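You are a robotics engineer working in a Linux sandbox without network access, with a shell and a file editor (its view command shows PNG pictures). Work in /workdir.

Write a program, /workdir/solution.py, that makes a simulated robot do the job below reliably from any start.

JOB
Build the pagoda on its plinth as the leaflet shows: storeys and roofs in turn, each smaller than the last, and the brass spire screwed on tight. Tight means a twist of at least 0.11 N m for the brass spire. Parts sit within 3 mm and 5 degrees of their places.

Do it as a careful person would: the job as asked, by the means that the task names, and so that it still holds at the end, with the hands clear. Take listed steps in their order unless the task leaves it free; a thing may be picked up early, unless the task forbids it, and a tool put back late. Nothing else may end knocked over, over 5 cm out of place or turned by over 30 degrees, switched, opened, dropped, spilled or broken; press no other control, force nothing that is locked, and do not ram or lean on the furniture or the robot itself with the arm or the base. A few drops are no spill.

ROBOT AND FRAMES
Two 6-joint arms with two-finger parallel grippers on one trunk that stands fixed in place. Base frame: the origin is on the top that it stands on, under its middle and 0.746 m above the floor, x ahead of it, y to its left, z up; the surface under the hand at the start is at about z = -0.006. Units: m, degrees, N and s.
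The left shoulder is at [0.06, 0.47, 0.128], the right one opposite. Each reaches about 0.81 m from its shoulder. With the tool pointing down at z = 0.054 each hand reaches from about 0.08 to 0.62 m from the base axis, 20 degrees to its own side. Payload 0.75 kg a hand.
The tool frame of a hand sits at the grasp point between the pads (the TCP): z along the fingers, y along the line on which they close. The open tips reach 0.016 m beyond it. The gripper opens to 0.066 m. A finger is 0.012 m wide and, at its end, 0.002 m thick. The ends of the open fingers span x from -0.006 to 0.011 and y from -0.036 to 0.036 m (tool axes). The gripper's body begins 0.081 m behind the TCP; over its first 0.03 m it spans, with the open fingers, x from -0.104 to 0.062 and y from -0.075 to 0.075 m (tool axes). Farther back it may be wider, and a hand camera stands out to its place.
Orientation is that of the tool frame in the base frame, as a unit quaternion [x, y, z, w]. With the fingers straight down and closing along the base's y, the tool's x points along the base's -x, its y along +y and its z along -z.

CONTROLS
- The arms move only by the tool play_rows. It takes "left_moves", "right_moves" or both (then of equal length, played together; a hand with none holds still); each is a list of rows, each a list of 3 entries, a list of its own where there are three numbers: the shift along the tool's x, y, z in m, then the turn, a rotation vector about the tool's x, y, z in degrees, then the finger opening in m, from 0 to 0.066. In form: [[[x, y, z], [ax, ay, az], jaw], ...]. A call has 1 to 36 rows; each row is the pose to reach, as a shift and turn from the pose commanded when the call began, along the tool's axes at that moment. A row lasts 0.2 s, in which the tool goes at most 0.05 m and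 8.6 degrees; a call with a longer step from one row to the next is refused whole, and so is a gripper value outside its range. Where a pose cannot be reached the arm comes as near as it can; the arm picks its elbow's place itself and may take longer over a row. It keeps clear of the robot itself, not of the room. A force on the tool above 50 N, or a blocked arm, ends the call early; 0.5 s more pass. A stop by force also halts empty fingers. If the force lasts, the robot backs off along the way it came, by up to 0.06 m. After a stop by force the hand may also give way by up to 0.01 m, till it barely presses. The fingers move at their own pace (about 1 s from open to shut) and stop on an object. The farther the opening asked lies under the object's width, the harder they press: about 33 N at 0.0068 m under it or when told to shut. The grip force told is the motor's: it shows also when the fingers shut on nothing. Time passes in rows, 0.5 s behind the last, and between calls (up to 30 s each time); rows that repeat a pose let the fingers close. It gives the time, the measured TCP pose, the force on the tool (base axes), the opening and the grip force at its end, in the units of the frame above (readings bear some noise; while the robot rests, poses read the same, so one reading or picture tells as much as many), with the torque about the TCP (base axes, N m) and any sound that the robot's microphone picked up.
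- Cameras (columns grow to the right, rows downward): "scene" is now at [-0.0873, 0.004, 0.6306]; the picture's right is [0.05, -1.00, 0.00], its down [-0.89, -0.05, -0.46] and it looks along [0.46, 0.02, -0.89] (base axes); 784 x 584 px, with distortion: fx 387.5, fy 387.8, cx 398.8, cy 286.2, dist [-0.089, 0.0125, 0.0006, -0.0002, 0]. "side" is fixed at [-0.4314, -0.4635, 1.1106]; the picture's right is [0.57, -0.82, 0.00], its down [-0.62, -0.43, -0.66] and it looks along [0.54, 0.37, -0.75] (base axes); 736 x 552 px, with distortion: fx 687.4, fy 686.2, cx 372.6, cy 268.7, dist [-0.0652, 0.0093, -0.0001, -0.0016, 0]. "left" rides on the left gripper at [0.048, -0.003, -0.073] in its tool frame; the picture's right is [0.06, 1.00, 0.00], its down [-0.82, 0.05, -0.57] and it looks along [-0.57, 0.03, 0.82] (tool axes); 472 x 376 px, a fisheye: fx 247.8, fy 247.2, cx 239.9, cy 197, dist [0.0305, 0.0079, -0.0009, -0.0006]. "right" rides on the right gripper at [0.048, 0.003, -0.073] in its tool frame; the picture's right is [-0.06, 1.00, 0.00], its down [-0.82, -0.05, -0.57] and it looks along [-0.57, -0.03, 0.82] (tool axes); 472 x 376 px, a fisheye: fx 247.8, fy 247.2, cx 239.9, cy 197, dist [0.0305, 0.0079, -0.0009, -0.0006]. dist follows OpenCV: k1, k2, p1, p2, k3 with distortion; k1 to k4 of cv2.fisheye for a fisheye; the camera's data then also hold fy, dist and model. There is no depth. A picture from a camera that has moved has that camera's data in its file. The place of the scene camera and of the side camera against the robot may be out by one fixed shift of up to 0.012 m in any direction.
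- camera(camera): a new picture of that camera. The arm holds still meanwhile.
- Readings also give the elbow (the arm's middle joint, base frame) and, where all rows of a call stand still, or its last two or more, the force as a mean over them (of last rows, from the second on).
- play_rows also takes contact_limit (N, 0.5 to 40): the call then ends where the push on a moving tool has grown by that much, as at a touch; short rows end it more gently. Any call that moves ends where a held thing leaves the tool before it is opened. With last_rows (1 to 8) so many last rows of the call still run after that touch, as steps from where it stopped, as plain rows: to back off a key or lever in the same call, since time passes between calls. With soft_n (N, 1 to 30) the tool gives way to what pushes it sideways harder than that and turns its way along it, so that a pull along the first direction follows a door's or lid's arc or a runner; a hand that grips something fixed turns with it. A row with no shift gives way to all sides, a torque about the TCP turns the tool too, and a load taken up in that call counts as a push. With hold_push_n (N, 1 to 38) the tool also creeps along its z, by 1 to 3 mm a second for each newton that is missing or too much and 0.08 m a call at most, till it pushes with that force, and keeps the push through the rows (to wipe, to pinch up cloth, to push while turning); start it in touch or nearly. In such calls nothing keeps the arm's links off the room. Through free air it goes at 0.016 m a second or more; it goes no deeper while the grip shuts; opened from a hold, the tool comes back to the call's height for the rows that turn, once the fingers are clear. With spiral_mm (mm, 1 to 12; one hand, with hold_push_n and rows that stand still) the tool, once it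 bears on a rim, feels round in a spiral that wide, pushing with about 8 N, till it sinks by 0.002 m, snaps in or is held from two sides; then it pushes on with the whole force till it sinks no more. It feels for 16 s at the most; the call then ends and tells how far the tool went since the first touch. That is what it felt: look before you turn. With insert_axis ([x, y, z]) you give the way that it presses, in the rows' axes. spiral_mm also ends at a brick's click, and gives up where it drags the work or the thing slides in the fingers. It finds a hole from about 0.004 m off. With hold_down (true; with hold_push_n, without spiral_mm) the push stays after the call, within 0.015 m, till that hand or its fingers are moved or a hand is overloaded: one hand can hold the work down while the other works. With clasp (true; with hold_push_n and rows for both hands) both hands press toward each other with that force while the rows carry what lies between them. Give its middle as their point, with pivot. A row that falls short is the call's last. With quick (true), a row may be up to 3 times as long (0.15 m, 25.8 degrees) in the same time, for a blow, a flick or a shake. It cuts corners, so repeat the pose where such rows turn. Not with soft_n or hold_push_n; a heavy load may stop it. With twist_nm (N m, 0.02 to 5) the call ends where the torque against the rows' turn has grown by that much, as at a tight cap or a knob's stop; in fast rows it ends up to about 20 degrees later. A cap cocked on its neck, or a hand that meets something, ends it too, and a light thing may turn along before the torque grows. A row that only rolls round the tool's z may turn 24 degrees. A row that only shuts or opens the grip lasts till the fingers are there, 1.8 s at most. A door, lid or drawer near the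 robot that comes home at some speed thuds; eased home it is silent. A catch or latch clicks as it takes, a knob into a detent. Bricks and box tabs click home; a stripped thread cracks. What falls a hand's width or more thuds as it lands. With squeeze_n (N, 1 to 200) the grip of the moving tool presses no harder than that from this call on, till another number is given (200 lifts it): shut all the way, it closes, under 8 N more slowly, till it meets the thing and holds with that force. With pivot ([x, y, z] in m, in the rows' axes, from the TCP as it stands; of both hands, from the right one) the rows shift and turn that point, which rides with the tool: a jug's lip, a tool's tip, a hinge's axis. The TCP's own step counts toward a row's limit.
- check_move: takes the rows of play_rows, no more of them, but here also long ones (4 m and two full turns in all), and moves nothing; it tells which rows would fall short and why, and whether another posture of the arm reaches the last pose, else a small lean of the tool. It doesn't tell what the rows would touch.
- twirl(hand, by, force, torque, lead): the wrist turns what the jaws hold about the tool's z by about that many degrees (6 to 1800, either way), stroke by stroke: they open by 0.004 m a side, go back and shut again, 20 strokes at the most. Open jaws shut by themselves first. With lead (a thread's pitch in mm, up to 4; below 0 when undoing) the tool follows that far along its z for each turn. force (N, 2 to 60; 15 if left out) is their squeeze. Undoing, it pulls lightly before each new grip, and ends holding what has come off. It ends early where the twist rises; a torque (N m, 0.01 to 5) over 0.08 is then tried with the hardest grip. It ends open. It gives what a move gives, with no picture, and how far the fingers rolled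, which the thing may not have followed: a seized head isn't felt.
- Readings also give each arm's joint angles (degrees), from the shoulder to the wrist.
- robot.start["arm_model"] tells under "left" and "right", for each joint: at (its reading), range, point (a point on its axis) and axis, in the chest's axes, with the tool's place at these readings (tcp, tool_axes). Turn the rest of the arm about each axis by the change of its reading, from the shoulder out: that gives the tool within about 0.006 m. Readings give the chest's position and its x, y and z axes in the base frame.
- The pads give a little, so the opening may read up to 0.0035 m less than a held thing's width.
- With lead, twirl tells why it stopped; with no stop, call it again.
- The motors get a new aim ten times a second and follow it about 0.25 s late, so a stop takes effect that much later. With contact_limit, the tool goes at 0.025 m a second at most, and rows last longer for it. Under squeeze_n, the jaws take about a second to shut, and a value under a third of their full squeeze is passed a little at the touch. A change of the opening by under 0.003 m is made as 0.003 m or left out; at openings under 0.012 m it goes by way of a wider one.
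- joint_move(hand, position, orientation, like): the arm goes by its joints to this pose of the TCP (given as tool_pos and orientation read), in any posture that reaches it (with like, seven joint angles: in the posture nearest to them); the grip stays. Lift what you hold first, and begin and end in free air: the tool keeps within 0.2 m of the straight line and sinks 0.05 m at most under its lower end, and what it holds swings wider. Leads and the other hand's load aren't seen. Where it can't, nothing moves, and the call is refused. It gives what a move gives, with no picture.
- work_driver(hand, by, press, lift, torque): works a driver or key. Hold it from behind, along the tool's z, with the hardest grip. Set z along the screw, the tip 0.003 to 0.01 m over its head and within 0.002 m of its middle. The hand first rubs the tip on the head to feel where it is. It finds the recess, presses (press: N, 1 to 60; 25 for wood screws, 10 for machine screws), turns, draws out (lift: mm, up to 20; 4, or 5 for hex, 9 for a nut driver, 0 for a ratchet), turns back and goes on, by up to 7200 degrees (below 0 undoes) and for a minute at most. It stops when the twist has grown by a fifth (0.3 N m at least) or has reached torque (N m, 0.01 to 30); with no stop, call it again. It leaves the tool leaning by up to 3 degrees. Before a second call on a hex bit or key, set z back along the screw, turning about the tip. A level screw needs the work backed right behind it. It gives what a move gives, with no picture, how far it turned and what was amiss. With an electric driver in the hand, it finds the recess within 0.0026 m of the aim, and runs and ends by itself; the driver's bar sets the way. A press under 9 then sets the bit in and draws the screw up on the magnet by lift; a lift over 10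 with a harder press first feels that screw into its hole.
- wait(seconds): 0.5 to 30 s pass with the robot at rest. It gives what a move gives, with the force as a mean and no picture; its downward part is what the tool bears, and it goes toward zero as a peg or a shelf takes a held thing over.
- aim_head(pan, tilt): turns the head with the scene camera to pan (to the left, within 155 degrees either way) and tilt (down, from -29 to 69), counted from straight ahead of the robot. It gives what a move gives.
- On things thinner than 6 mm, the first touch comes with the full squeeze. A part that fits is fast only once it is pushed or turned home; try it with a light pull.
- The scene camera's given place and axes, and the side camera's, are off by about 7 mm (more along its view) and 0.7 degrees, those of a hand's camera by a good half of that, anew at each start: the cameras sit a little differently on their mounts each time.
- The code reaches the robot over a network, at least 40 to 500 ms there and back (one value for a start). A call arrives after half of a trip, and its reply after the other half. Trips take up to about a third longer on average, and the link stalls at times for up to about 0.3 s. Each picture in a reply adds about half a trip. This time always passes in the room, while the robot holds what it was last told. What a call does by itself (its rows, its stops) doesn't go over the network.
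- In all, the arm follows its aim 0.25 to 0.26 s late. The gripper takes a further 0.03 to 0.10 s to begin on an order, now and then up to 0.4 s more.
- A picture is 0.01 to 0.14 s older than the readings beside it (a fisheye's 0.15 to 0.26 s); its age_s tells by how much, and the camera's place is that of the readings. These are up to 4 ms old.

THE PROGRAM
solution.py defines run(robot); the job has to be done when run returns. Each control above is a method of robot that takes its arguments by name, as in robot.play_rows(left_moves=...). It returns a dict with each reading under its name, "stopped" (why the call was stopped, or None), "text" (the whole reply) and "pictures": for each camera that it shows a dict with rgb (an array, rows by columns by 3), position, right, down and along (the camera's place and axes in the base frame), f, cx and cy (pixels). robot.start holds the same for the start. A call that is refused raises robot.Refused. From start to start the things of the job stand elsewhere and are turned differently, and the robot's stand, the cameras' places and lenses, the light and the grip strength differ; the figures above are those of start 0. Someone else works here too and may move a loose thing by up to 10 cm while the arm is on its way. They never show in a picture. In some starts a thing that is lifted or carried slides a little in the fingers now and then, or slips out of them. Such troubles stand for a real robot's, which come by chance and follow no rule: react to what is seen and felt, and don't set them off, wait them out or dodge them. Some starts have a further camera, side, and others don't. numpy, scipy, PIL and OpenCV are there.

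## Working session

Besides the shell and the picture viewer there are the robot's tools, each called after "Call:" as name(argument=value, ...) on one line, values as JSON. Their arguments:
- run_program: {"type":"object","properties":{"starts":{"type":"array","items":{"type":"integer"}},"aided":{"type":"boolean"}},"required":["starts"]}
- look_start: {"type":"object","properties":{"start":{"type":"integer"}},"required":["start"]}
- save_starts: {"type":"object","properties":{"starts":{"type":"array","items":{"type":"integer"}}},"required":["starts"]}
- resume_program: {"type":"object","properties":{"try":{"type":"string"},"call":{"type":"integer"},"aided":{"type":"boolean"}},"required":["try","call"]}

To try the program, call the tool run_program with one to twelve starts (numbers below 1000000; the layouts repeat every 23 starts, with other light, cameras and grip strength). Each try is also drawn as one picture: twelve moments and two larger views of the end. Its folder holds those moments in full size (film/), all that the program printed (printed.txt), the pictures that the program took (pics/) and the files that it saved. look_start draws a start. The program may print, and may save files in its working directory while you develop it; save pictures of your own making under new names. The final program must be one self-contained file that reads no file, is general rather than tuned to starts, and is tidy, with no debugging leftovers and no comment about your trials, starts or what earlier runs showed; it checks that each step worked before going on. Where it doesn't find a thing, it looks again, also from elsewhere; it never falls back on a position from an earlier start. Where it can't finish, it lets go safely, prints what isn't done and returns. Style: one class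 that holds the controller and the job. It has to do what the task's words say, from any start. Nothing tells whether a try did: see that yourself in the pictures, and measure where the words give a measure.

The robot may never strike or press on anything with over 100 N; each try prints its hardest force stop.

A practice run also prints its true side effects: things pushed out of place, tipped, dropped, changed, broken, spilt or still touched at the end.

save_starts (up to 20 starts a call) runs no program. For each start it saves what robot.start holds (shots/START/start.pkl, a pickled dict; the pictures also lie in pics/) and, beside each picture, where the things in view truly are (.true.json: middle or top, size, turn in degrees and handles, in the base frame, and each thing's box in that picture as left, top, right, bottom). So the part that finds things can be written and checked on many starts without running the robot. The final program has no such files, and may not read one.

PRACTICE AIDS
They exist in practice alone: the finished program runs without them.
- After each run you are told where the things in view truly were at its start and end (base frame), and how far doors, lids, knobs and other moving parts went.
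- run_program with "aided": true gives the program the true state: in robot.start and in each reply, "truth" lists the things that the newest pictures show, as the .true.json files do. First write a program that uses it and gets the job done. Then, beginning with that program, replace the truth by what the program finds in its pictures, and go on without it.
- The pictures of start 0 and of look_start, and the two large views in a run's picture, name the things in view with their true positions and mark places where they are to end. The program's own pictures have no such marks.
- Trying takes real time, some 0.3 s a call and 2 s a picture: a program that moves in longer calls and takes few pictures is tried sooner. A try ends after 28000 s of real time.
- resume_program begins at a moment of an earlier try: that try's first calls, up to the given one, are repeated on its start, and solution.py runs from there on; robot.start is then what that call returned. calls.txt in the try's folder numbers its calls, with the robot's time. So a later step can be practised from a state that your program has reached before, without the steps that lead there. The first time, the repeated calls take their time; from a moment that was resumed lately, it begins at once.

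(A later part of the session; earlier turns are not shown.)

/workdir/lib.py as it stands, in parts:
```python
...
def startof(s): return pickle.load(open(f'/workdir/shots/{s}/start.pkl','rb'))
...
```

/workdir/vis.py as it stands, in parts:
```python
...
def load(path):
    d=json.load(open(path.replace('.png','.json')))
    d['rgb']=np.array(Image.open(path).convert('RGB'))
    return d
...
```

Call:
run_program(starts=[1,4,15,21], aided=true)

```text
start 1: the program ran to its end; ended at 92 s after 69 calls; force stops 0; side effects: gr storey1 is still touched; picture: runs/026_start1/film.png
truly, at the start (base frame, m): pagoda plinth middle [0.228, -0.285, 0.02], turned -70.0 degrees; largest pagoda storey middle [0.445, -0.05, 0.02], turned -166.0 degrees; largest pagoda roof middle [0.207, 0.282, 0.019], turned 10.0 degrees; second largest pagoda storey middle [0.243, 0.123, 0.02], turned -128.0 degrees; second largest pagoda roof middle [0.37, -0.253, 0.019], turned -72.0 degrees; second smallest pagoda storey middle [0.426, -0.355, 0.02], turned -97.0 degrees; second smallest pagoda roof middle [0.293, -0.01, 0.019], turned -155.0 degrees; smallest pagoda storey middle [0.252, -0.164, 0.02], turned 149.0 degrees; smallest pagoda roof middle [0.628, -0.426, 0.018], turned 7.0 degrees; brass spire middle [0.191, -0.067, 0.008], turned -89.0 degrees; pen pot middle [0.545, 0.598, 0.049], turned -75.0 degrees
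truly, at the end (base frame, m): pagoda plinth middle [0.228, -0.285, 0.02], turned -70.0 degrees; largest pagoda storey middle [0.159, -0.28, 0.103], turned -177.0 degrees; largest pagoda roof middle [0.207, 0.282, 0.019], turned 10.0 degrees; second largest pagoda storey middle [0.243, 0.123, 0.02], turned -128.0 degrees; second largest pagoda roof middle [0.37, -0.253, 0.019], turned -72.0 degrees; second smallest pagoda storey middle [0.426, -0.355, 0.02], turned -97.0 degrees; second smallest pagoda roof middle [0.293, -0.01, 0.019], turned -155.0 degrees; smallest pagoda storey middle [0.252, -0.164, 0.02], turned 149.0 degrees; smallest pagoda roof middle [0.628, -0.426, 0.018], turned 7.0 degrees; brass spire middle [0.191, -0.067, 0.008], turned -89.0 degrees
 [0.228, -0.285, 0.02] -70.0
15 pick right 1 pitch 10 [49. 45. 60. -6. 68. 37.] t 14.7
17  locate right 1 moved 1.3 0.70 trim [ 0.4  0.1  0.  -2.   0.  -3.3]
20  locate right 1 moved 0.8 0.72 trim 
27  tower left 0.62 [ 1.2 -0.   0.8  0.2  0.4 -0.6] [-0.9  0.1 -0.   3.1 -0.7  1.8]
30  offset 0.82 0.59 [ 3.4 -2.3 33.4  0.4 -0.4  4.1] true [ 2.   2.5 33.   2. ] tilt 0 [3.2, 1.7, 0.0]
33  offset 0.60 0.66 [-1.3  1.1 14.6 -0.5  1.5 -2.4] true [-1.3 -0.6 13.  -3. ] tilt 1 [0.1, 0.3, 0.0]
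37  offset 0.69 0.63 [ 2.7 -1.3 14.   0.3 -2.   2.5] true [ 0.3  0.9 14.  -0. ] tilt 1 [-0.2, 0.4, 1.2]
39  offset 0.60 0.63 [-1.9  1.1 15.9 -0.4  1.8 -2.5] true [-1.3 -0.6 15.  -3. ] tilt 2 [0.2, 0.0, 0.5]
42  offset 0.77 0.66 [ 2.7 -1.8 12.4  0.4 -1.9  3.1] true [ 0.3  0.9 13.  -0. ] tilt 0 [-0.5, -0.2, 1.8]
45  offset 0.61 0.66 [-1.9  2.1 15.4 -0.5  1.9 -2.7] true [-1.3 -0.6 14.  -3. ] tilt 2 [1.0, 0.1, 1.1]
50  offset 0.75 0.64 [ 2.7 -2.1 13.   0.3 -1.9  2.9] true [ 1.3  0.6 13.  -0. ] tilt 0 [1.1, 0.2, 1.0]
Trying again: cannot line the storey 1 up
52 put right [ 0.15 -0.17 -0.  ]
Trying again: the right arm stopped short: out of reach
Trying again: the right arm stopped short: out of reach
57 put right [ 0.15 -0.17 -0.  ]
Trying again: the right arm stopped short: out of reach
Trying again: the right arm stopped short: out of reach
Trying again: the right arm stopped short: out of reach
Traceback (most recent call last):
  File "solution.py", line 1496, in run
    MAIN(b)
    ~~~~^^^
  File "solution.py", line 1501, in <lambda>
    VERBOSE=False;RESUME=None;MAIN=lambda b:b.build()
                                            ~~~~~~~^^
  File "solution.py", line 1392, in build
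    self.recover()
    ~~~~~~~~~~~~^^
  File "solution.py", line 1355, in recover
    self.shift(hand, -0.03 * DOWN)
    ~~~~~~~~~~^^^^^^^^^^^^^^^^^^^^
  File "solution.py", line 1452, in g
    r=fn(s,*a,**k)
  File "solution.py", line 676, in shift
    self.play(hand, [self.aim[hand] + free + change * share for share in (0.1, 0.4, 0.7, 1, 1)], rest=0, **options)
    ~~~~~~~~~^^^^^^^^^^^^^^^^^^^^^^^^^^^^^^^^^^^^^^^^^^^^^^^^^^^^^^^^^^^^^^^^^^^^^^^^^^^^^^^^^^^^^^^^^^^^^^^^^^^^^^
  File "solution.py", line 663, in play
    self.follow(hand, path[1:], **options)
    ~~~~~~~~~~~^^^^^^^^^^^^^^^^^^^^^^^^^^^
  File "solution.py", line 654, in follow
    raise RuntimeError(f'the {hand} arm stopped short: {reply["stopped"] or "out of reach"}')
RuntimeError: the right arm stopped short: out of reach
61 end 91.9

start 4: the program ran to its end; ended at 351 s after 214 calls; force stops 0; side effects: gr storey3 is still touched; picture: runs/026_start4/film.png
truly, at the start (base frame, m): pagoda plinth middle [0.116, 0.177, 0.011], turned 134.0 degrees; largest pagoda storey middle [0.454, -0.169, 0.011], turned 13.0 degrees; largest pagoda roof middle [0.458, 0.548, 0.01], turned 94.0 degrees; second largest pagoda storey middle [0.248, 0.489, 0.011], turned 74.0 degrees; second largest pagoda roof middle [0.378, 0.065, 0.01], turned -98.0 degrees; second smallest pagoda storey middle [0.329, -0.243, 0.011], turned 0.0 degrees; second smallest pagoda roof middle [0.347, 0.312, 0.01], turned -42.0 degrees; smallest pagoda storey middle [0.498, 0.215, 0.011], turned 154.0 degrees; smallest pagoda roof middle [0.333, -0.113, 0.009], turned 8.0 degrees; brass spire middle [0.294, 0.175, -0.001], turned -130.0 degrees; notebook middle [0.701, -0.413, -0.003], turned -93.0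 degrees
truly, at the end (base frame, m): pagoda plinth middle [0.117, 0.177, 0.011], turned 134.0 degrees; largest pagoda storey middle [0.117, 0.177, 0.042], turned -47.0 degrees; largest pagoda roof middle [0.117, 0.177, 0.071], turned 43.0 degrees; second largest pagoda storey middle [0.117, 0.177, 0.1], turned 43.0 degrees; second largest pagoda roof middle [0.117, 0.176, 0.129], turned -47.0 degrees; second smallest pagoda storey middle [0.166, -0.092, 0.147], turned 1.0 degrees; second smallest pagoda roof middle [0.347, 0.312, 0.01], turned -42.0 degrees; smallest pagoda storey middle [0.498, 0.215, 0.011], turned 154.0 degrees; smallest pagoda roof middle [0.333, -0.113, 0.009], turned 8.0 degrees; brass spire middle [0.294, 0.175, -0.001], turned -130.0 degrees
0.7 0.83 trim 
172 put right [ 0.22 -0.03 -0.01]
178  lower True [0.5, -1.0, 13.3]
182 survey [0, 5, 6, 7, 8, 9] [117. 178.  -6.] [0.117, 0.177, 0.011] 134.0
182 pick left 5 pitch 10 [-70.  34.  80.  -4.  57.  23.] t 292.3
Trying again: the storey 3 is not where it was
186 survey [0, 5, 6, 7, 8, 9] [117. 178.  -6.] [0.117, 0.177, 0.011] 134.0
186 pick left 5 pitch 10 [-76.  27.  92.  -3.  51.  16.] t 303.9
188  locate left 5 moved 1.0 0.76 trim [-1.1 -0.1 -0.9  3.6  1.6  2.8]
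192  locate left 5 moved 0.5 0.78 trim 
199  tower right 0.59 [-1.5 -3.4  0.9  0.3 -0.1  0. ] [ 1.7  0.1 -0.3 -3.3 -1.7 -1.2]
Trying again: no free way for the left arm
200 put left [ 0.15 -0.1  -0.01]
Trying again: the left arm stopped short: out of reach
203 put left [ 0.15 -0.1  -0.01]
Trying again: the left arm stopped short: out of reach
206 put left [ 0.15 -0.1  -0.01]
Trying again: the left arm stopped short: out of reach
209 put left [ 0.15 -0.1  -0.01]
Trying again: the left arm stopped short: out of reach
212 put left [ 0.15 -0.1  -0.01]
Traceback (most recent call last):
  File "solution.py", line 1496, in run
    MAIN(b)
    ~~~~^^^
  File "solution.py", line 1501, in <lambda>
    VERBOSE=False;RESUME=None;MAIN=lambda b:b.build()
                                            ~~~~~~~^^
  File "solution.py", line 1392, in build
    self.recover()
    ~~~~~~~~~~~~^^
  File "solution.py", line 1356, in recover
    self.set_aside(hand)
    ~~~~~~~~~~~~~~^^^^^^
  File "solution.py", line 1364, in set_aside
    self.put_down(hand, self.best_spot(load.k, load.rest, self.tool(hand)[:3, 3], [(hand, inv(load.pose))]))
    ~~~~~~~~~~~~~^^^^^^^^^^^^^^^^^^^^^^^^^^^^^^^^^^^^^^^^^^^^^^^^^^^^^^^^^^^^^^^^^^^^^^^^^^^^^^^^^^^^^^^^^^^
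  File "solution.py", line 1452, in g
    r=fn(s,*a,**k)
  File "solution.py", line 1005, in put_down
    self.travel(hand, lifted(spot, 0.035) @ inv(load.pose))
    ~~~~~~~~~~~^^^^^^^^^^^^^^^^^^^^^^^^^^^^^^^^^^^^^^^^^^^^
  File "solution.py", line 764, in travel
    self.play(hand, stops - droop(hand, stops), stride=0.03 if self.held[hand] else 0.04)
    ~~~~~~~~~^^^^^^^^^^^^^^^^^^^^^^^^^^^^^^^^^^^^^^^^^^^^^^^^^^^^^^^^^^^^^^^^^^^^^^^^^^^^
  File "solution.py", line 663, in play
    self.follow(hand, path[1:], **options)
    ~~~~~~~~~~~^^^^^^^^^^^^^^^^^^^^^^^^^^^
  File "solution.py", line 654, in follow
    raise RuntimeError(f'the {hand} arm stopped short: {reply["stopped"] or "out of reach"}')
RuntimeError: the left arm stopped short: out of reach
214 end 351.4

start 15: the program ran to its end; ended at 1099 s after 605 calls; force stops 0; side effects: gr spire is still touched; picture: runs/026_start15/film.png
truly, at the start (base frame, m): pagoda plinth middle [0.299, 0.005, 0.02], turned -21.0 degrees; largest pagoda storey middle [0.222, -0.209, 0.02], turned -54.0 degrees; largest pagoda roof middle [0.41, 0.347, 0.019], turned -49.0 degrees; second largest pagoda storey middle [0.108, 0.305, 0.02], turned 57.0 degrees; second largest pagoda roof middle [0.366, -0.196, 0.019], turned 127.0 degrees; second smallest pagoda storey middle [0.106, -0.091, 0.02], turned 21.0 degrees; second smallest pagoda roof middle [0.384, 0.154, 0.019], turned -11.0 degrees; smallest pagoda storey middle [0.12, 0.021, 0.02], turned 14.0 degrees; smallest pagoda roof middle [0.123, -0.308, 0.018], turned -115.0 degrees; brass spire middle [-0.048, -0.215, 0.008], turned -143.0 degrees; pagoda leaflet middle [0.625, -0.095, 0.133], turned -92.0 degrees
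truly, at the end (base frame, m): pagoda plinth middle [0.31, 0.011, 0.02], turned 153.0 degrees; largest pagoda storey middle [0.31, 0.011, 0.051], turned 150.0 degrees; largest pagoda roof middle [0.31, 0.011, 0.08], turned 147.0 degrees; second largest pagoda storey middle [0.31, 0.011, 0.109], turned -37.0 degrees; second largest pagoda roof middle [0.31, 0.011, 0.138], turned -40.0 degrees; second smallest pagoda storey middle [0.31, 0.011, 0.167], turned 136.0 degrees; second smallest pagoda roof middle [0.31, 0.011, 0.196], turned -137.0 degrees; smallest pagoda storey middle [0.31, 0.011, 0.225], turned -51.0 degrees; smallest pagoda roof middle [0.31, 0.011, 0.253], turned 126.0 degrees; brass spire middle [0.31, 0.011, 0.29], turned 103.0 degrees; pagoda leaflet middle [0.625, -0.095, 0.133], turned -92.0 degrees; notebook middle [0.542, -0.649, 0.006], turned -103.0 degrees
[-1.0, 2.3, 4.4] 0.0218
589   swivel -86.7 8 [ 0.6 -0.2 -0.9] M 0.17 [-2.4, 3.4, 4.8] 0.0218
590   swivel -113.6 8 [ 0.3 -0.7 -0.8] M 0.23 [-4.5, 5.1, 4.0] 0.0218
591   swivel -115.6 8 [ 0.2 -0.5 -0.8] M 0.18 [-1.0, 1.2, 5.5] 0.0218
592   swivel -117.6 8 [ 0.2  0.2 -0.7] M 0.18 [-3.5, 3.4, 3.4] 0.0218
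593   swivel -119.6 8 [ 0.1  0.4 -0.7] M 0.23 [-3.5, 5.6, 4.8] 0.0218
594   swivel -121.6 8 [ 0.8 -0.  -0.7] M 0.20 [-3.7, 5.0, 4.7] 0.0218
595   swivel -122.2 8 [ 0.6 -0.  -0.7] M 0.13 [-3.1, 4.2, 4.6] 0.0218
596   swivel -122.2 0 [ 0.3 -0.8 -0.5] M 0.16 [-0.9, 2.0, 2.9] 0.0218
599  top 0.52 0.76 h -0.3 [312.1   5.  258.1] -13.7 true [0. 0. 0.] yaw 144.0 tilt 0 roof 166.0 0 plinth -170.0 t 1087.0
604   swivel -55.9 8 [ 2.2  5.  -1.1] M 0.25 [2.4, -5.3, 7.8] 0.0211
Traceback (most recent call last):
  File "solution.py", line 1496, in run
    MAIN(b)
    ~~~~^^^
  File "solution.py", line 1501, in <lambda>
    VERBOSE=False;RESUME=None;MAIN=lambda b:b.build()
                                            ~~~~~~~^^
  File "solution.py", line 1388, in build
    done = self.advance()
  File "solution.py", line 1373, in advance
    self.screw()
    ~~~~~~~~~~^^
  File "solution.py", line 1452, in g
    r=fn(s,*a,**k)
  File "solution.py", line 1300, in screw
    firm = self.stroke(hand, yaw - swing, 7.5 if height > 0.0008 + swing / 180000 else 3)
  File "solution.py", line 1288, in stroke
    self.swivel(hand, max(end, self.clasp.yaw - (2 if torque > SNUG else 17.9 * step)), 8, step, twist_nm=float(TIGHT - torque))
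    ~~~~~~~~~~~^^^^^^^^^^^^^^^^^^^^^^^^^^^^^^^^^^^^^^^^^^^^^^^^^^^^^^^^^^^^^^^^^^^^^^^^^^^^^^^^^^^^^^^^^^^^^^^^^^^^^^^^^^^^^^^^^
  File "solution.py", line 1452, in g
    r=fn(s,*a,**k)
  File "solution.py", line 1273, in swivel
    if self.follow(hand, list(line(hand, self.aim[hand], path[0])) + path[1:], **options):
       ~~~~~~~~~~~^^^^^^^^^^^^^^^^^^^^^^^^^^^^^^^^^^^^^^^^^^^^^^^^^^^^^^^^^^^^^^^^^^^^^^^
  File "solution.py", line 647, in follow
    reply = self.note(self.robot.play_rows(**{hand + '_moves': rows}, **options))
                      ~~~~~~~~~~~~~~~~~~~~^^^^^^^^^^^^^^^^^^^^^^^^^^^^^^^^^^^^^^
  File "solution.py", line 1417, in call
    r=getattr(s.r,name)(**kw);DEV.calls+=1
Refused: 0.019735854530902153 is not a number from 0.02 to 5
604 end 1099.2

start 21: the program ran to its end; ended at 9 s after 7 calls; force stops 0; side effects: none; picture: runs/026_start21/film.png
truly, at the start (base frame, m): pagoda plinth middle [0.424, -0.065, 0.013], turned -172.0 degrees; largest pagoda storey middle [0.172, -0.307, 0.012], turned -50.0 degrees; largest pagoda roof middle [0.422, 0.371, 0.011], turned 168.0 degrees; second largest pagoda storey middle [0.174, 0.244, 0.012], turned -113.0 degrees; second largest pagoda roof middle [0.397, 0.158, 0.011], turned -101.0 degrees; second smallest pagoda storey middle [0.271, 0.015, 0.012], turned -153.0 degrees; second smallest pagoda roof middle [0.252, 0.437, 0.011], turned 36.0 degrees; smallest pagoda storey middle [0.268, 0.084, 0.012], turned -88.0 degrees; smallest pagoda roof middle [0.393, -0.246, 0.011], turned -70.0 degrees; brass spire middle [0.608, -0.154, 0.0], turned 117.0 degrees; pagoda leaflet middle [0.7, 0.126, 0.125], turned -90.0 degrees
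truly, at the end (base frame, m): pagoda plinth middle [0.424, -0.065, 0.013], turned -172.0 degrees; largest pagoda storey middle [0.172, -0.307, 0.012], turned -50.0 degrees; largest pagoda roof middle [0.422, 0.371, 0.011], turned 168.0 degrees; second largest pagoda storey middle [0.174, 0.244, 0.012], turned -113.0 degrees; second largest pagoda roof middle [0.397, 0.158, 0.011], turned -101.0 degrees; second smallest pagoda storey middle [0.271, 0.015, 0.012], turned -153.0 degrees; second smallest pagoda roof middle [0.252, 0.437, 0.011], turned 36.0 degrees; smallest pagoda storey middle [0.268, 0.084, 0.012], turned -88.0 degrees; smallest pagoda roof middle [0.393, -0.246, 0.011], turned -70.0 degrees; brass spire middle [0.608, -0.154, 0.0], turned 117.0 degrees; pagoda leaflet middle [0.7, 0.126, 0.125], turned -90.0 degrees
  r = _umath_linalg.det(a, signature=signature)
Traceback (most recent call last):
  File "solution.py", line 1496, in run
    MAIN(b)
    ~~~~^^^
  File "solution.py", line 1501, in <lambda>
    VERBOSE=False;RESUME=None;MAIN=lambda b:b.build()
                                            ~~~~~~~^^
  File "solution.py", line 1383, in build
    self.calibrate()
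    ~~~~~~~~~~~~~~^^
  File "solution.py", line 790, in calibrate
    self.fingers(hand, OPEN)
    ~~~~~~~~~~~~^^^^^^^^^^^^
  File "solution.py", line 666, in fingers
    self.play(hand, [self.aim[hand]], jaw, rest=2, **options)
    ~~~~~~~~~^^^^^^^^^^^^^^^^^^^^^^^^^^^^^^^^^^^^^^^^^^^^^^^^
  File "solution.py", line 662, in play
    path += list(line(hand, path[-1], q, stride)) + [q] * rest
                 ~~~~^^^^^^^^^^^^^^^^^^^^^^^^^^^
  File "solution.py", line 476, in line
    steps = np.array([apart(a, b) for a, b in zip(tools, tools[1:])]).max(0) * 8
                      ~~~~~^^^^^^
  File "solution.py", line 470, in apart
    step = untwist(inv(a) @ b)
  File "solution.py", line 22, in untwist
    return np.r_[T[:3, 3], Rotation.from_matrix(T[:3, :3]).as_rotvec()]
                           ~~~~~~~~~~~~~~~~~~~~^^^^^^^^^^^
  File "scipy/spatial/transform/_rotation.pyx", line 1159, in scipy.spatial.transform._rotation.Rotation.from_matrix
numpy.linalg.LinAlgError: SVD did not converge
7 end 8.7
```

```bash
cd /workdir; ls -la --time-style=full-iso runs/026_start*/printed.txt runs/026_start*/state1?.pkl; cat > oor.py <<'E'
from lib import *
for run in sys.argv[1:]:
    L=pickle.load(open(f'runs/{run}/log.pkl','rb'))
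    for e in L:
        if e[1]=='look': continue
        r=e[3]
        if any('out of reach' in k for k in r): print(run,e[0],[v for k,v in r.items() if 'reach' in k or 'joint ang' in k or 'tool_pos' in k])
E
python3 oor.py 026_start1 026_start4 | cut -c1-420; python3 - <<'E'
from lib import *
L=pickle.load(open(f'runs/026_start21/log.pkl','rb'))
st=startof(21);print({k:v for k,v in st.items() if 'joint' in k or 'tool_pos' in k or 'orient' in k})
for e in L:
    if e[1]!='look': print(e[0],e[1],e[2] if e[1]=='joint_move' else '',[v for k,v in e[3].items() if 'reach' in k or 'joint ang' in k or 'tool_pos' in k])
for s in range(23): st=startof(s);print(s,st['left_joint angles'],st['right_joint angles'],st['left_tool_pos'],st['right_tool_pos'])
E
```

```text
-rw-r--r-- 1 agent agent  2560 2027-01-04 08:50:20.234836309 +0000 runs/026_start1/printed.txt
-rw-r--r-- 1 agent agent  5488 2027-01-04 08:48:55.819722671 +0000 runs/026_start1/state14.pkl
-rw-r--r-- 1 agent agent 16183 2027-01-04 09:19:17.174809551 +0000 runs/026_start15/printed.txt
-rw-r--r-- 1 agent agent  5491 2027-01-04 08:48:56.986766570 +0000 runs/026_start15/state14.pkl
-rw-r--r-- 1 agent agent  2019 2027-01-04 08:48:50.780808432 +0000 runs/026_start21/printed.txt
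-rw-r--r-- 1 agent agent  5852 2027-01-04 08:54:33.086738602 +0000 runs/026_start4/printed.txt
-rw-r--r-- 1 agent agent  5370 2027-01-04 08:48:56.887244001 +0000 runs/026_start4/state14.pkl
026_start1 53 [[0.1931, -0.1838, 0.1027], [83.5, 45.1, 0.0, 52.6, -22.9, 48.5, 33.1], [0.1885, -0.2645, 0.0787], [65.3, -12.5, 0.0, 134.3, -10.2, 60.9, 70.9], 'row 10 (row 10: the arm would meet the other arm; short by 0.015 m and 1.0 degrees)']
026_start1 55 [[0.1914, -0.1978, 0.1225], [83.6, 45.0, 0.0, 51.0, -23.2, 45.4, 34.8], [0.1853, -0.2777, 0.1071], [65.0, -15.8, 0.0, 131.4, -9.9, 70.2, 69.4], 'row 4 (row 4: the arm would meet the other arm; short by 0.011 m and 0.0 degrees)']
026_start1 58 [[0.1966, -0.1888, 0.1118], [83.2, 44.9, 0.0, 52.1, -23.3, 47.1, 33.2], [0.1576, -0.2762, 0.1125], [72.0, -17.8, 0.0, 132.2, -10.0, 72.7, 78.3], 'row 9 (row 9: the arm would meet the other arm; short by 0.022 m and 1.0 degrees)']
026_start1 59 [[0.1968, -0.1888, 0.1117], [83.2, 44.9, 0.0, 52.1, -23.3, 47.1, 33.2], [0.1577, -0.2761, 0.1124], [72.0, -17.8, 0.0, 132.2, -10.0, 72.7, 78.3], 'row 2 (row 2: the arm would meet the other arm; short by 0.011 m and 0.0 degrees)']
026_start1 60 [[0.1968, -0.1888, 0.1117], [83.2, 44.9, 0.0, 52.1, -23.3, 47.1, 33.1], [0.1577, -0.2761, 0.1124], [72.0, -17.8, 0.0, 132.2, -10.0, 72.7, 78.3], 'row 2 (row 2: the arm would meet the other arm; short by 0.012 m and 0.0 degrees)']
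026_start1 61 [[0.1968, -0.1888, 0.1117], [83.2, 44.9, 0.0, 52.1, -23.3, 47.1, 33.1], [0.1577, -0.2761, 0.1124], [72.0, -17.8, 0.0, 132.2, -10.0, 72.7, 78.3], 'row 1 (row 1: the arm would meet the other arm; short by 0.003 m and 0.0 degrees)']
026_start4 201 [[0.1703, -0.0678, 0.098], [76.3, 34.0, 0.0, 65.6, 6.1, 70.2, -9.8], 'row 5 (row 5: the arm would meet the other arm; short by 0.024 m and 0.0 degrees)', [0.0758, 0.078, 0.227], [96.6, 16.1, 0.0, 78.0, -28.7, 55.4, 51.0]]
026_start4 204 [[0.1645, -0.0759, 0.1191], [77.1, 35.5, 0.0, 58.9, 5.9, 75.9, -8.7], 'row 2 (row 2: the arm would meet the other arm; short by 0.018 m and 0.0 degrees)', [0.0758, 0.078, 0.227], [96.6, 16.1, 0.0, 78.0, -28.7, 55.4, 51.0]]
026_start4 207 [[0.1633, -0.0806, 0.1422], [77.3, 36.9, 0.0, 52.0, 5.7, 81.9, -8.0], 'row 1 (row 1: the arm would meet the other arm; short by 0.005 m and 0.0 degrees)', [0.0758, 0.078, 0.227], [96.6, 16.1, 0.0, 78.0, -28.7, 55.4, 51.0]]
026_start4 210 [[0.1641, -0.0897, 0.1458], [77.4, 40.2, 0.0, 45.4, 5.8, 85.6, -7.5], 'row 2 (row 2: the arm would meet the other arm; short by 0.008 m and 0.0 degrees)', [0.0758, 0.078, 0.227], [96.6, 16.1, 0.0, 78.0, -28.7, 55.4, 51.0]]
026_start4 213 [[0.1646, -0.0985, 0.1477], [77.6, 44.5, 0.0, 37.1, 5.7, 90.3, -6.9], 'row 2 (row 2: the arm would meet the other arm; short by 0.014 m and 0.0 degrees)', [0.0758, 0.078, 0.227], [96.6, 16.1, 0.0, 78.0, -28.7, 55.4, 51.0]]
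{'left_tool_pos': [0.3495, 0.3078, 0.2747], 'left_orientation': [0.0, 1.0, 0.005, -0.01], 'left_joint angles': [29.3, -3.9, 0.0, 85.6, 0.0, 99.5, 29.2], 'right_tool_pos': [0.3491, -0.0346, 0.2081], 'right_orientation': [-0.005, 1.0, -0.011, -0.008], 'right_joint angles': [56.4, 41.4, 0.0, 30.3, 0.1, 109.8, 55.8]}
1 joint_move {'hand': 'left', 'position': [0.3494999999999999, 0.3078, 0.2946999999999999], 'like': [29.3, -3.9, 0.0, 85.6, 0.0, 99.5, 29.2], 'orientation': [1.842242383044328e-17, 0.9999375058587647, 0.004999687529293806, -0.009999375058587629]} [[0.3481, 0.3084, 0.2878], [29.3, -3.0, 0.0, 82.1, 0.0, 103.2, 29.2], [0.3486, -0.0351, 0.2094], [56.4, 41.4, 0.0, 30.1, 0.2, 110.2, 55.8]]
2 play_rows  [[0.348, 0.3085, 0.2881], [29.3, -3.0, 0.0, 82.1, 0.0, 103.2, 29.2], [0.3486, -0.0351, 0.2094], [56.4, 41.4, 0.0, 30.1, 0.2, 110.2, 55.8]]
3 play_rows  [[0.3573, 0.3296, 0.2804], [22.0, 3.9, 0.0, 76.4, 5.9, 113.3, 23.7], [0.3485, -0.0351, 0.2094], [56.4, 41.4, 0.0, 30.1, 0.2, 110.2, 55.8]]
5 play_rows  [[0.3019, 0.4694, 0.2807], [0.1, -21.3, 0.0, 101.5, 0.0, 99.9, 0.0], [0.3485, -0.035, 0.2094], [56.4, 41.4, 0.0, 30.1, 0.2, 110.2, 55.8]]
7 joint_move {'hand': 'right', 'position': [0.3485, -0.03499999999999999, 0.22940000000000005], 'like': [56.4, 41.4, 0.0, 30.1, 0.2, 110.2, 55.8], 'orientation': [-0.004999432596598641, 0.9998865193197204, -0.010998751712516871, -0.008998978673877452]} [[0.3019, 0.4694, 0.2807], [0.1, -21.3, 0.0, 101.5, 0.0, 99.9, 0.0], [0.3475, -0.0369, 0.2188], [56.4, 46.4, 0.0, 18.7, 0.2, 117.9, 55.8]]
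0 [39.6, 3.9, 0.0, 81.5, 0.1, 95.9, 39.4] [52.8, 20.1, 0.0, 65.9, 0.1, 95.4, 52.5] [0.3482, 0.2315, 0.2477] [0.3337, -0.1086, 0.2111]
1 [0.4, -3.7, 0.0, 99.4, -0.1, 85.5, 0.2] [7.2, -9.8, 0.0, 84.5, 0.0, 106.5, 7.8] [0.3939, 0.4682, 0.2018] [0.351, -0.4328, 0.3132]
2 [42.4, 14.1, 0.0, 74.0, 0.0, 93.3, 42.1] [41.4, 9.8, 0.0, 79.8, 0.0, 91.6, 41.0] [0.3747, 0.1832, 0.2151] [0.3643, -0.2018, 0.2156]
3 [56.6, 44.4, 0.0, 24.7, 0.1, 112.4, 56.1] [38.8, 0.2, 0.0, 84.2, 0.0, 96.8, 38.5] [0.3502, 0.0293, 0.2082] [0.3369, -0.2478, 0.2569]
4 [21.1, -19.9, 0.0, 88.9, 0.0, 112.1, 21.0] [-0.1, -3.7, 0.0, 99.4, 0.0, 85.5, 0.2] [0.2746, 0.3872, 0.3382] [0.3946, -0.4702, 0.2018]
5 [51.6, 14.4, 0.0, 73.0, 0.0, 93.9, 51.2] [52.2, 17.2, 0.0, 69.1, 0.1, 95.2, 51.6] [0.3258, 0.1354, 0.2178] [0.3291, -0.1221, 0.2169]
6 [25.1, -10.0, 0.0, 85.3, -0.1, 105.8, 25.0] [63.8, 36.6, 0.0, 38.6, 0.1, 106.1, 63.2] [0.3255, 0.3458, 0.3101] [0.2859, -0.0105, 0.2106]
7 [28.2, -1.8, 0.0, 87.5, 0.0, 95.6, 28.0] [53.5, 25.5, 0.0, 51.5, 0.1, 104.3, 52.9] [0.3642, 0.3073, 0.2527] [0.3392, -0.091, 0.2412]
8 [48.8, -4.4, 0.0, 80.2, 0.0, 105.5, 48.6] [55.4, 34.2, 0.0, 43.6, 0.1, 103.6, 54.8] [0.2729, 0.2269, 0.3059] [0.3473, -0.0536, 0.2065]
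9 [38.5, -1.2, 0.0, 94.2, 0.0, 88.2, 38.3] [52.6, 20.1, 0.0, 59.0, 0.0, 102.2, 52.1] [0.3325, 0.253, 0.2135] [0.333, -0.1131, 0.2466]
10 [41.7, 11.6, 0.0, 78.0, -0.1, 91.5, 41.5] [53.5, 23.9, 0.0, 59.9, 0.1, 97.5, 53.0] [0.3697, 0.1941, 0.2121] [0.3389, -0.0921, 0.2109]
11 [38.4, -1.8, 0.0, 90.8, 0.0, 92.3, 38.1] [55.9, 38.2, 0.0, 35.6, 0.0, 107.6, 55.4] [0.3308, 0.2555, 0.2357] [0.349, -0.043, 0.2111]
12 [55.4, 35.0, 0.0, 41.6, 0.1, 104.8, 55.0] [41.1, 9.3, 0.0, 81.3, 0.1, 90.6, 40.8] [0.3482, 0.0521, 0.2098] [0.3636, -0.2046, 0.212]
13 [49.9, 7.1, 0.0, 70.6, 0.1, 103.6, 49.7] [61.0, 19.4, 0.0, 59.1, 0.1, 102.9, 60.4] [0.3074, 0.1755, 0.2826] [0.2757, -0.0807, 0.2512]
14 [52.3, 19.3, 0.0, 60.6, 0.0, 101.5, 52.0] [52.0, 16.4, 0.0, 70.2, 0.2, 94.7, 51.4] [0.3327, 0.1172, 0.2446] [0.3289, -0.1252, 0.2171]
15 [52.8, 20.6, 0.0, 63.8, 0.0, 97.0, 52.3] [50.5, 8.2, 0.0, 77.1, -0.1, 96.1, 50.1] [0.3352, 0.1077, 0.2174] [0.312, -0.1647, 0.2415]
16 [54.5, 29.5, 0.0, 50.9, 0.0, 101.0, 54.0] [49.6, 2.9, 0.0, 76.9, 0.0, 101.4, 49.3] [0.3447, 0.0703, 0.2104] [0.297, -0.1916, 0.278]
17 [54.0, 27.3, 0.0, 53.8, 0.0, 100.3, 53.6] [50.9, 10.3, 0.0, 79.1, 0.0, 91.8, 50.5] [0.3432, 0.0796, 0.2143] [0.3173, -0.1535, 0.2157]
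18 [40.5, 6.7, 0.0, 85.0, 0.0, 89.6, 40.2] [51.0, 12.1, 0.0, 67.6, 0.1, 101.6, 50.6] [0.3566, 0.2169, 0.2104] [0.3191, -0.1502, 0.2631]
19 [21.6, 0.7, 0.0, 91.0, 0.0, 89.5, 21.4] [55.2, 32.9, 0.0, 44.0, 0.1, 104.6, 54.5] [0.3938, 0.3375, 0.2185] [0.3455, -0.0596, 0.2158]
20 [32.5, 0.0, 0.0, 86.2, 0.0, 95.1, 32.3] [61.9, 26.6, 0.0, 47.6, 0.1, 107.2, 61.2] [0.3588, 0.2795, 0.2484] [0.2816, -0.0541, 0.252]
21 [29.3, -3.9, 0.0, 85.6, 0.0, 99.5, 29.2] [56.4, 41.4, 0.0, 30.3, 0.1, 109.8, 55.8] [0.3495, 0.3078, 0.2747] [0.3491, -0.0346, 0.2081]
22 [52.3, 17.7, 0.0, 69.1, 0.0, 94.5, 52.0] [51.5, 13.5, 0.0, 75.2, 0.3, 92.6, 50.9] [0.3314, 0.1196, 0.2127] [0.323, -0.1384, 0.2131]
```

```bash
cd /workdir && cut -c1-135 runs/026_start15/printed.txt | grep -v -e ' locate' -e survey | head -150
```

```text
15 pick right 1 pitch 10 [ 60.   0. 133.  -6.  38.  27.] t 14.4
25  tower left 0.51 [-0.4 -0.9  0.2  0.2 -0.   0.1] [-0.3 -0.1  0.2  1.1  0.   0.8]
28  offset 0.65 0.45 [-4.3 -2.9 38.3  0.9 -0.6  0. ] true [ 5.3 -5.5 36.   0. ] tilt 1 [-1.8, -6.3, -1.7]
35  offset 0.63 0.39 [-0.6  0.6 13.7 -0.3  0.2 -0.1] true [ 1.3 -0.6 12.   0. ] tilt 0 [1.1, -0.1, 0.8]
41  lower True [-0.1, 0.9, 8.7]
42  offset 0.63 0.41 [ 0.7  1.1  0.9 -0.6 -0.   0.1] true [0. 0. 0. 0.] tilt 0 [-0.1, 0.9, 8.7]
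45  placed true [0. 0. 0. 0.] tilt 0
48 pick left 2 pitch 10 [-16.  10. 118.  -8.  44.  38.] t 68.6
59  tower right 0.74 [ 1.7  0.9  0.1 -0.4  0.6  0. ] [-1.6 -0.1  0.3  4.1 -1.2 -2. ]
62  offset 0.64 0.72 [ 2.8  2.7 32.5  1.  -0.7 -0.6] true [-2.4  3.4 31.  -1. ] tilt 1 [-1.9, 6.1, -3.3]
65  offset 0.65 0.68 [-0.9 -1.1 15.1  0.2  0.1  0. ] true [ 0.9  0.4 13.   0. ] tilt 1 [0.2, 0.0, 0.6]
72  offset 0.66 0.68 [-2.   0.5 15.3  0.1 -0.1 -0.4] true [-0.9 -0.4 13.  -1. ] tilt 1 [-0.5, 0.5, 0.3]
75  offset 0.65 0.69 [ 0.1  0.2 13.7  0.  -0.3 -0. ] true [-0.7  1.9 11.   0. ] tilt 1 [0.3, -1.0, -0.7]
81  lower True [-0.3, -1.5, 13.8]
82  offset 0.62 0.56 [-1.2 -0.4  0.5  1.1 -0.5 -0.1] true [-0.9 -0.4  0.   0. ] tilt 0 [-0.3, -1.5, 13.8]
85  placed true [-0.9 -0.4  0.   0. ] tilt 0
89 pick left 3 pitch 10 [-63. -24. 157. -13.  43.  69.] t 132.9
100  tower right 0.66 [ 2.2 -0.   0.5 -0.2  0.2 -0.1] [-1.6 -0.2  0.4  4.1 -1.1 -2.1]
103  offset 0.80 0.67 [ 2.6  2.2 37.  -0.2  0.   0.3] true [-2.4  3.4 36.  -0. ] tilt 0 [-1.5, 5.5, -1.8]
107  offset 0.78 0.64 [-0.2 -0.8 14.2 -0.2 -0.1 -0.2] true [ 0.9  0.4 13.  -1. ] tilt 0 [0.2, -0.3, 1.0]
113  lower True [-0.4, -1.9, 12.4]
114  offset 0.78 0.62 [-0.3 -0.1  0.7 -0.2  0.1  0.1] true [-0.4  0.9  0.  -0. ] tilt 0 [-0.4, -1.9, 12.4]
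117  placed true [-0.4  0.9  0.  -0. ] tilt 0
120 pick right 4 pitch 10 [ 42.  15. 110.  -1.  45.   6.] t 185.6
131  tower left 0.57 [ 0.  -0.7  0.6  0.  -0.1  0.1] [ 0.2  0.1  0.5  0.1 -1.1  2.5]
134  offset 0.53 0.54 [-6.   1.2 35.7  0.4  0.8 -0.5] true [ 0.9  5.8 35.   0. ] tilt 0 [-3.3, -6.6, -4.2]
137  offset 0.56 0.51 [-0.  -0.2 13.5  0.6  0.1  0.1] true [ 0.  0. 13.  0.] tilt 0 [2.6, 6.6, 1.2]
143  lower True [3.3, 5.8, 3.1]
144  offset 0.57 0.47 [ 0.4  0.   0.6  0.5 -0.5  0.1] true [0. 0. 0. 0.] tilt 1 [3.3, 5.8, 3.1]
147  placed true [ 0.4 -0.9  0.   0. ] tilt 0
150 pick right 5 pitch 10 [ 80.  12. 117.   8.  43. -37.] t 231.7
162  tower left 0.56 [ 0.5 -0.9  0.6  0.1  0.1 -0.3] [ 0.2  0.1  0.5  0.1 -1.2  2.5]
165  offset 0.65 0.56 [-7.  -1.3 36.8  0.4 -0.5  0.4] true [-1.7  6.9 36.   1. ] tilt 0 [-3.6, -6.6, -3.6]
168  offset 0.59 0.57 [ 1.1  0.5 15.5 -0.1 -0.6  0.1] true [ 0.4 -0.9 15.   0. ] tilt 0 [3.2, 6.5, 1.6]
173  offset 0.59 0.56 [-0.6  0.2 14.2 -0.   0.   0. ] true [ 0.  0. 13.  0.] tilt 1 [4.0, 8.7, 1.2]
179  lower True [3.2, 5.7, 5.4]
180  offset 0.59 0.53 [ 0.4  0.4  0.1  0.2 -0.7  0.3] true [0.9 0.4 0.  0. ] tilt 0 [3.2, 5.7, 5.4]
183  placed true [0.9 0.4 0.  0. ] tilt 0
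186 pick left 6 pitch 20 [-36.  22. 100. -24.  51.  79.] t 288.1
199  tower right 0.66 [ 3.2  0.7  0.3 -0.5  0.4 -0.8] [-1.8 -0.3  0.7  4.5 -1.3 -2.3]
202  offset 0.64 0.64 [ 0.8  3.5 37.1  0.7 -0.1  0.1] true [-3.  2. 36. -0.] tilt 0 [-2.7, 5.6, -4.0]
205  offset 0.70 0.69 [-0.6 -0.1 15.1 -0.2  0.  -0.2] true [-0.  0. 14. -0.] tilt 1 [2.1, -5.8, 0.1]
211  lower True [1.5, -5.5, 3.4]
212  offset 0.70 0.74 [-0.   0.1  0.6 -0.3  0.6 -0.4] true [-0.  0. -1. -0.] tilt 1 [1.5, -5.5, 3.4]
215  placed true [-0.  0.  0. -0.] tilt 0
218 pick left 7 pitch 20 [-73.  28.  93. -23.  63. 104.] t 340.9
230  tower right 0.67 [ 2.1  0.8  0.5 -0.2  0.1 -0.8] [-1.8 -0.3  0.8  4.6 -1.3 -2.3]
234  offset 0.61 0.69 [ 4.6  4.1 36.9 -1.  -0.2  0.4] true [ 2.9  3.4 37.   2. ] tilt 0 [-3.2, 5.0, -3.3]
237  offset 0.58 0.67 [ 0.4  0.2 14.  -0.3  0.6 -0.2] true [-0.9 -0.4 14.   1. ] tilt 1 [2.6, -4.7, 1.5]
243  lower True [0.6, -4.0, 8.0]
244  offset 0.57 0.64 [ 2.5  0.3 -0.9 -0.1 -0.2 -0.5] true [ 0.9  0.4  1.  -0. ] tilt 0 [0.6, -4.0, 8.0]
247  placed true [ 0.  0.  0. -0.] tilt 0
250 pick right 8 pitch 30 [ 97.  -9. 149. -29.  61. 142.] t 395.7
260  tower left 0.54 [-2.8 -0.2 -0.4 -0.1 -0.5  0.1] [ 0.2  0.1  0.6 -0.  -1.2  2.6]
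263  offset 0.46 0.52 [-6.4 -5.8 25.8 -0.4 -3.5 -2.1] true [-4.3  8.  23.  -1. ] tilt 4 [-1.7, -5.0, -2.6]
266  offset 0.48 0.52 [ 1.2  0.9 17.4  0.3 -0.2 -0.4] true [ 0.9  0.4 14.   0. ] tilt 1 [2.8, 6.8, 2.2]
270  offset 0.47 0.52 [ 1.1  1.8 14.1 -0.1  0.9  0. ] true [ 1.9  0.7 12.   1. ] tilt 0 [2.8, 6.3, 1.9]
273  offset 0.53 0.53 [-0.8 -1.  14.5 -0.2 -0.3  1.3] true [-1.1  2.8 13.   1. ] tilt 1 [2.1, 6.6, 2.2]
279  lower True [1.4, 6.1, 6.2]
280  offset 0.54 0.51 [-1.2 -0.6  0.5 -0.2  0.1  0.9] true [-0.4  0.9 -1.   1. ] tilt 1 [1.4, 6.1, 6.2]
283  placed true [0. 0. 0. 1.] tilt 0
286 stance ('left', 0.035) (np.float64(-62.16237377564507), 20, 60)
286 pick right 9 pitch 68 [134.   6. 136. -44.  53. -50.] t 450.7
296 put right [ 0.01 -0.17 -0.  ]
301  lower True [-1.8, -7.0, 17.0]
306 stance ('left', 0.035) (np.float64(-62.154234415531775), 20, 60)
306 pick left 9 pitch 20 [-91.  52.  47. -11.  63.  32.] t 487.4
325  tower left 0.55 [-1.7 -2.2  0.7  0.2 -0.1 -0.4] [ 0.2  0.   0.6  0.  -1.2  2.5]
326  spire 0.78 0.55 [ 0.8  3.6 22. ] [-3.1 -3.4] true [-2.  1. 23.] yaw -44.0 tilt 2 roof -21.0 0 plinth -21.0 [3.4, -7.1, 2.3] [0.05,
328  spire 0.79 0.54 [-0.7 -0.7 13.9] [-0. -0.] true [ 0.  1. 15.] yaw -44.0 tilt 3 roof -21.0 0 plinth -21.0 [3.4, -6.6, 2.7] [0.11, -
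331  spire 0.80 0.54 [-0.5 -0.1 13.5] [-0.  -0.1] true [ 0.  1. 14.] yaw -44.0 tilt 2 roof -21.0 0 plinth -21.0 [2.6, -5.7, 2.6] [0.07,
336  lower True [1.8, -4.3, 4.6]
337  spire 0.79 0.45 [0.8 0.9 7.1] [ 0.1 -0.2] true [0. 1. 7.] yaw -43.0 tilt 2 roof -21.0 2 plinth -21.0 [1.8, -4.3, 4.6] [0.14, 0.05,
338 stance ('left', 0.012) (np.float64(-62.154234415531775), 20, 60)
339  top 0.53 0.70 h 6.2 [304.3   7.8 257.4] 68.0 true [0. 0. 6.] yaw -44.0 tilt 0 roof -22.0 0 plinth -21.0 t 540.4
341  top 0.54 0.78 h 5.7 [304.6   7.5 257.9] 68.3 true [0. 0. 6.] yaw -44.0 tilt 0 roof -22.0 0 plinth -21.0 t 542.7
349  top 0.53 0.76 h 5.4 [305.5   7.2 258.1] 67.8 true [0. 0. 5.] yaw -164.0 tilt 0 roof -22.0 0 plinth -21.0 t 559.3
360  top 0.55 0.76 h 5.0 [306.2   7.5 258. ] 66.8 true [0. 0. 5.] yaw 77.0 tilt 0 roof -23.0 0 plinth -21.0 t 581.6
368  top 0.59 0.77 h 4.7 [306.4   7.9 258.2] 65.9 true [0. 0. 5.] yaw -45.0 tilt 0 roof -24.0 0 plinth -21.0 t 597.6
377  top 0.57 0.75 h 4.4 [306.5   8.  257.8] 63.9 true [0. 0. 4.] yaw -164.0 tilt 0 roof -26.0 0 plinth -21.0 t 616.7
385  top 0.60 0.76 h 4.0 [306.2   8.8 258. ] 62.7 true [0. 0. 4.] yaw 77.0 tilt 0 roof -28.0 0 plinth -21.0 t 633.0
395  top 0.60 0.77 h 3.8 [307.6   7.7 257.9] 60.2 true [0. 0. 4.] yaw -47.0 tilt 0 roof -30.0 0 plinth -21.0 t 656.8
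403  top 0.61 0.77 h 3.5 [307.5   7.5 257.9] 59.5 true [0. 0. 3.] yaw -167.0 tilt 0 roof -31.0 0 plinth -21.0 t 672.8
412  top 0.62 0.76 h 3.1 [307.7   7.6 258.2] 59.0 true [0. 0. 3.] yaw 74.0 tilt 0 roof -31.0 0 plinth -21.0 t 691.0
420  top 0.60 0.76 h 2.9 [308.3   7.4 257.3] 58.4 true [0. 0. 3.] yaw -48.0 tilt 0 roof -32.0 0 plinth -21.0 t 707.9
428  top 0.61 0.76 h 2.5 [307.7   7.4 257.9] 57.1 true [0. 0. 2.] yaw -168.0 tilt 0 roof -33.0 0 plinth -21.0 t 724.8
437  top 0.61 0.77 h 2.4 [307.6   7.  257.8] 57.0 true [0. 0. 2.] yaw 74.0 tilt 0 roof -33.0 0 plinth -21.0 t 743.0
446  top 0.61 0.77 h 1.9 [307.1   7.4 257.7] 57.4 true [0. 0. 2.] yaw -46.0 tilt 0 roof -33.0 0 plinth -21.0 t 760.8
457  top 0.62 0.74 h 1.4 [307.4   7.9 257.7] 56.4 true [0. 0. 1.] yaw -166.0 tilt 0 roof -34.0 0 plinth -21.0 t 783.4
465  top 0.63 0.73 h 1.2 [307.3   8.4 257.6] 56.0 true [0. 0. 1.] yaw 75.0 tilt 0 roof -34.0 0 plinth -21.0 t 799.5
474  top 0.61 0.74 h 0.9 [307.    8.4 257.9] 57.7 true [0. 0. 1.] yaw -44.0 tilt 0 roof -32.0 0 plinth -21.0 t 817.7
486  top 0.61 0.74 h 0.5 [307.3   8.  257.9] 55.9 true [0. 0. 0.] yaw -163.0 tilt 0 roof -34.0 0 plinth -21.0 t 844.6
496  top 0.63 0.76 h 0.2 [307.6   7.8 257.7] 54.0 true [0. 0. 0.] yaw 77.0 tilt 0 roof -36.0 0 plinth -21.0 t 867.6
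507  top 0.54 0.74 h -0.4 [307.3   7.7 257.8] 51.1 true [0. 0. 0.] yaw -44.0 tilt 0 roof -39.0 0 plinth -21.0 t 892.7
511   swivel -55.9 8 [1.9 3.7 0.4] M 0.22 [1.5, -4.4, 7.8] 0.0221
512   swivel -57.9 8 [1.6 2.8 0.1] M 0.17 [2.1, -3.7, 8.8] 0.0218
513   swivel -59.9 8 [0.7 3.4 0.1] M 0.24 [-1.1, 1.4, 1.3] 0.0218
514   swivel -61.9 8 [0.1 2.3 0.1] M 0.14 [-2.6, 3.4, 0.3] 0.0218
515   swivel -88.7 8 [ 1.4 -2.5 -0.5] M 0.19 [-2.2, 4.0, 2.6] 0.0211
516   swivel -90.7 8 [ 1.4 -2.5 -0.5] M 0.20 [-1.2, 2.2, 4.3] 0.0211
517   swivel -92.7 8 [-0.  -0.8 -0.6] M 0.19 [-2.1, 2.1, 4.1] 0.0211
518   swivel -94.7 8 [-0.3 -0.4 -0.6] M 0.15 [-1.0, 2.2, 4.3] 0.0211
519   swivel -121.6 8 [ 0.3  0.5 -0.4] M 0.14 [-3.3, 4.7, 4.9] 0.0211
520   swivel -122.2 8 [ 0.3  0.5 -0.4] M 0.23 [-2.5, 3.8, 5.7] 0.0211
521   swivel -122.2 0 [ 0.8 -0.1 -0.2] M 0.14 [-4.6, 5.7, -1.2] 0.0211
524  top 0.59 0.73 h -0.3 [309.1   8.1 257.6] 65.6 true [0. 0. 0.] yaw -137.0 tilt 0 roof -115.0 0 plinth -94.0 t 928.2
531   swivel -55.9 8 [ 1.9  6.  -0.7] M 0.19 [1.3, -4.2, 8.1] 0.0221
532   swivel -57.9 8 [ 0.3  6.6 -0.4] M 0.15 [-2.0, 4.4, 0.7] 0.0221
533   swivel -84.7 8 [ 1.2 -0.9 -0.6] M 0.21 [-2.7, 3.6, 5.1] 0.0221
534   swivel -86.7 8 [ 1.  -1.3 -0.6] M 0.22 [0.4, 0.0, 6.2] 0.0221
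535   swivel -88.7 8 [ 0.8 -0.8 -0.7] M 0.20 [0.4, -1.2, 7.6] 0.0218
536   swivel -90.7 8 [ 0.7 -0.2 -0.8] M 0.19 [0.4, -0.4, 5.8] 0.0218
537   swivel -92.7 8 [-0.1  0.4 -0.8] M 0.17 [-1.5, 2.7, 4.3] 0.0218
538   swivel -94.7 8 [ 0.3 -0.5 -1.1] M 0.12 [0.8, -0.8, 7.9] 0.0216
539   swivel -121.6 8 [ 0.7  0.1 -0.8] M 0.18 [-3.3, 4.3, 2.9] 0.0214
540   swivel -122.2 8 [ 0.4  0.4 -0.9] M 0.19 [-2.7, 3.8, 4.6] 0.0214
544  top 0.62 0.74 h -0.3 [308.7   7.2 258.2] 56.8 true [0. 0. 0.] yaw 124.0 tilt 0 roof 147.0 0 plinth 171.0 t 969.6
548   swivel -55.9 8 [2.5 4.4 0.2] M 0.22 [2.3, -4.8, 8.1] 0.0218
549   swivel -57.9 8 [2.2 3.5 0.3] M 0.22 [1.6, -1.3, 5.9] 0.0218
550   swivel -59.9 8 [0.7 3.5 0.3] M 0.17 [-0.3, 0.1, 1.4] 0.0218
551   swivel -61.9 8 [-0.1  2.3  0.4] M 0.18 [-2.7, 3.7, 1.0] 0.0218
552   swivel -63.9 8 [-0.3  1.1  0.3] M 0.14 [-1.1, 2.8, 0.0] 0.0218
553   swivel -90.7 8 [ 0.6 -3.4  0.3] M 0.18 [-3.0, 4.3, 4.4] 0.0218
554   swivel -92.7 8 [ 0.9 -3.2  0.3] M 0.16 [-1.3, 1.7, 6.9] 0.0218
555   swivel -119.6 8 [0.8 0.3 0.7] M 0.21 [-2.7, 4.3, 5.5] 0.0218
556   swivel -121.6 8 [ 1.4 -0.5  0.8] M 0.21 [1.5, -3.3, 11.7] 0.0218
557   swivel -122.2 8 [ 1.1 -0.3  0.7] M 0.23 [2.5, -3.2, 12.3] 0.0218
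558   swivel -122.2 0 [ 1.5 -1.2  0.5] M 0.21 [2.7, -4.5, 8.3] 0.0218
561  top 0.65 0.78 h -0.2 [310.5   5.6 257.6] 28.9 true [0. 0. 0.] yaw 7.0 tilt 0 roof 29.0 0 plinth 53.0 t 1008.5
565   swivel -55.9 8 [ 1.7  5.9 -1.3] M 0.18 [1.6, -4.8, 7.8] 0.0211
566   swivel -57.9 8 [ 0.4  5.4 -1.2] M 0.17 [-2.3, 3.5, -0.7] 0.0211
567   swivel -84.7 8 [ 1.9 -1.5 -1.3] M 0.20 [1.3, -1.5, 11.2] 0.0211
568   swivel -86.7 8 [ 1.  -0.5 -1.2] M 0.13 [-2.2, 3.2, 3.7] 0.0211
569   swivel -113.6 8 [-0.   0.1 -1.1] M 0.24 [-4.8, 4.4, 4.9] 0.0211
570   swivel -115.6 8 [ 0.   0.4 -1.1] M 0.19 [-1.0, 1.0, 6.7] 0.0211
571   swivel -117.6 8 [ 0.4  0.  -1.1] M 0.17 [-2.8, 4.4, 4.1] 0.0211
572   swivel -119.6 8 [ 0.4  0.1 -0.9] M 0.23 [-3.1, 5.0, 4.9] 0.0211
573   swivel -121.6 8 [ 0.6 -0.2 -0.9] M 0.20 [-3.4, 4.2, 5.1] 0.0211
574   swivel -122.2 8 [ 0.6 -0.4 -0.9] M 0.24 [-3.3, 4.9, 5.1] 0.0211
578  top 0.51 0.77 h -0.2 [311.4   5.6 257.7] 12.0 true [0. 0. 0.] yaw -100.0 tilt 0 roof -78.0 0 plinth -54.0 t 1044.4
586   swivel -55.9 8 [ 2.5  6.  -1.1] M 0.21 [1.8, -3.4, 8.2] 0.0218
587   swivel -57.9 8 [ 2.1  4.5 -1.4] M 0.16 [0.6, -0.5, 5.0] 0.0218
588   swivel -84.7 8 [ 0.9 -0.2 -0.9] M 0.19 [-1.0, 2.3, 4.4] 0.0218
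589   swivel -86.7 8 [ 0.6 -0.2 -0.9] M 0.17 [-2.4, 3.4, 4.8] 0.0218
590   swivel -113.6 8 [ 0.3 -0.7 -0.8] M 0.23 [-4.5, 5.1, 4.0] 0.0218
591   swivel -115.6 8 [ 0.2 -0.5 -0.8] M 0.18 [-1.0, 1.2, 5.5] 0.0218
592   swivel -117.6 8 [ 0.2  0.2 -0.7] M 0.18 [-3.5, 3.4, 3.4] 0.0218
593   swivel -119.6 8 [ 0.1  0.4 -0.7] M 0.23 [-3.5, 5.6, 4.8] 0.0218
594   swivel -121.6 8 [ 0.8 -0.  -0.7] M 0.20 [-3.7, 5.0, 4.7] 0.0218
595   swivel -122.2 8 [ 0.6 -0.  -0.7] M 0.13 [-3.1, 4.2, 4.6] 0.0218
```

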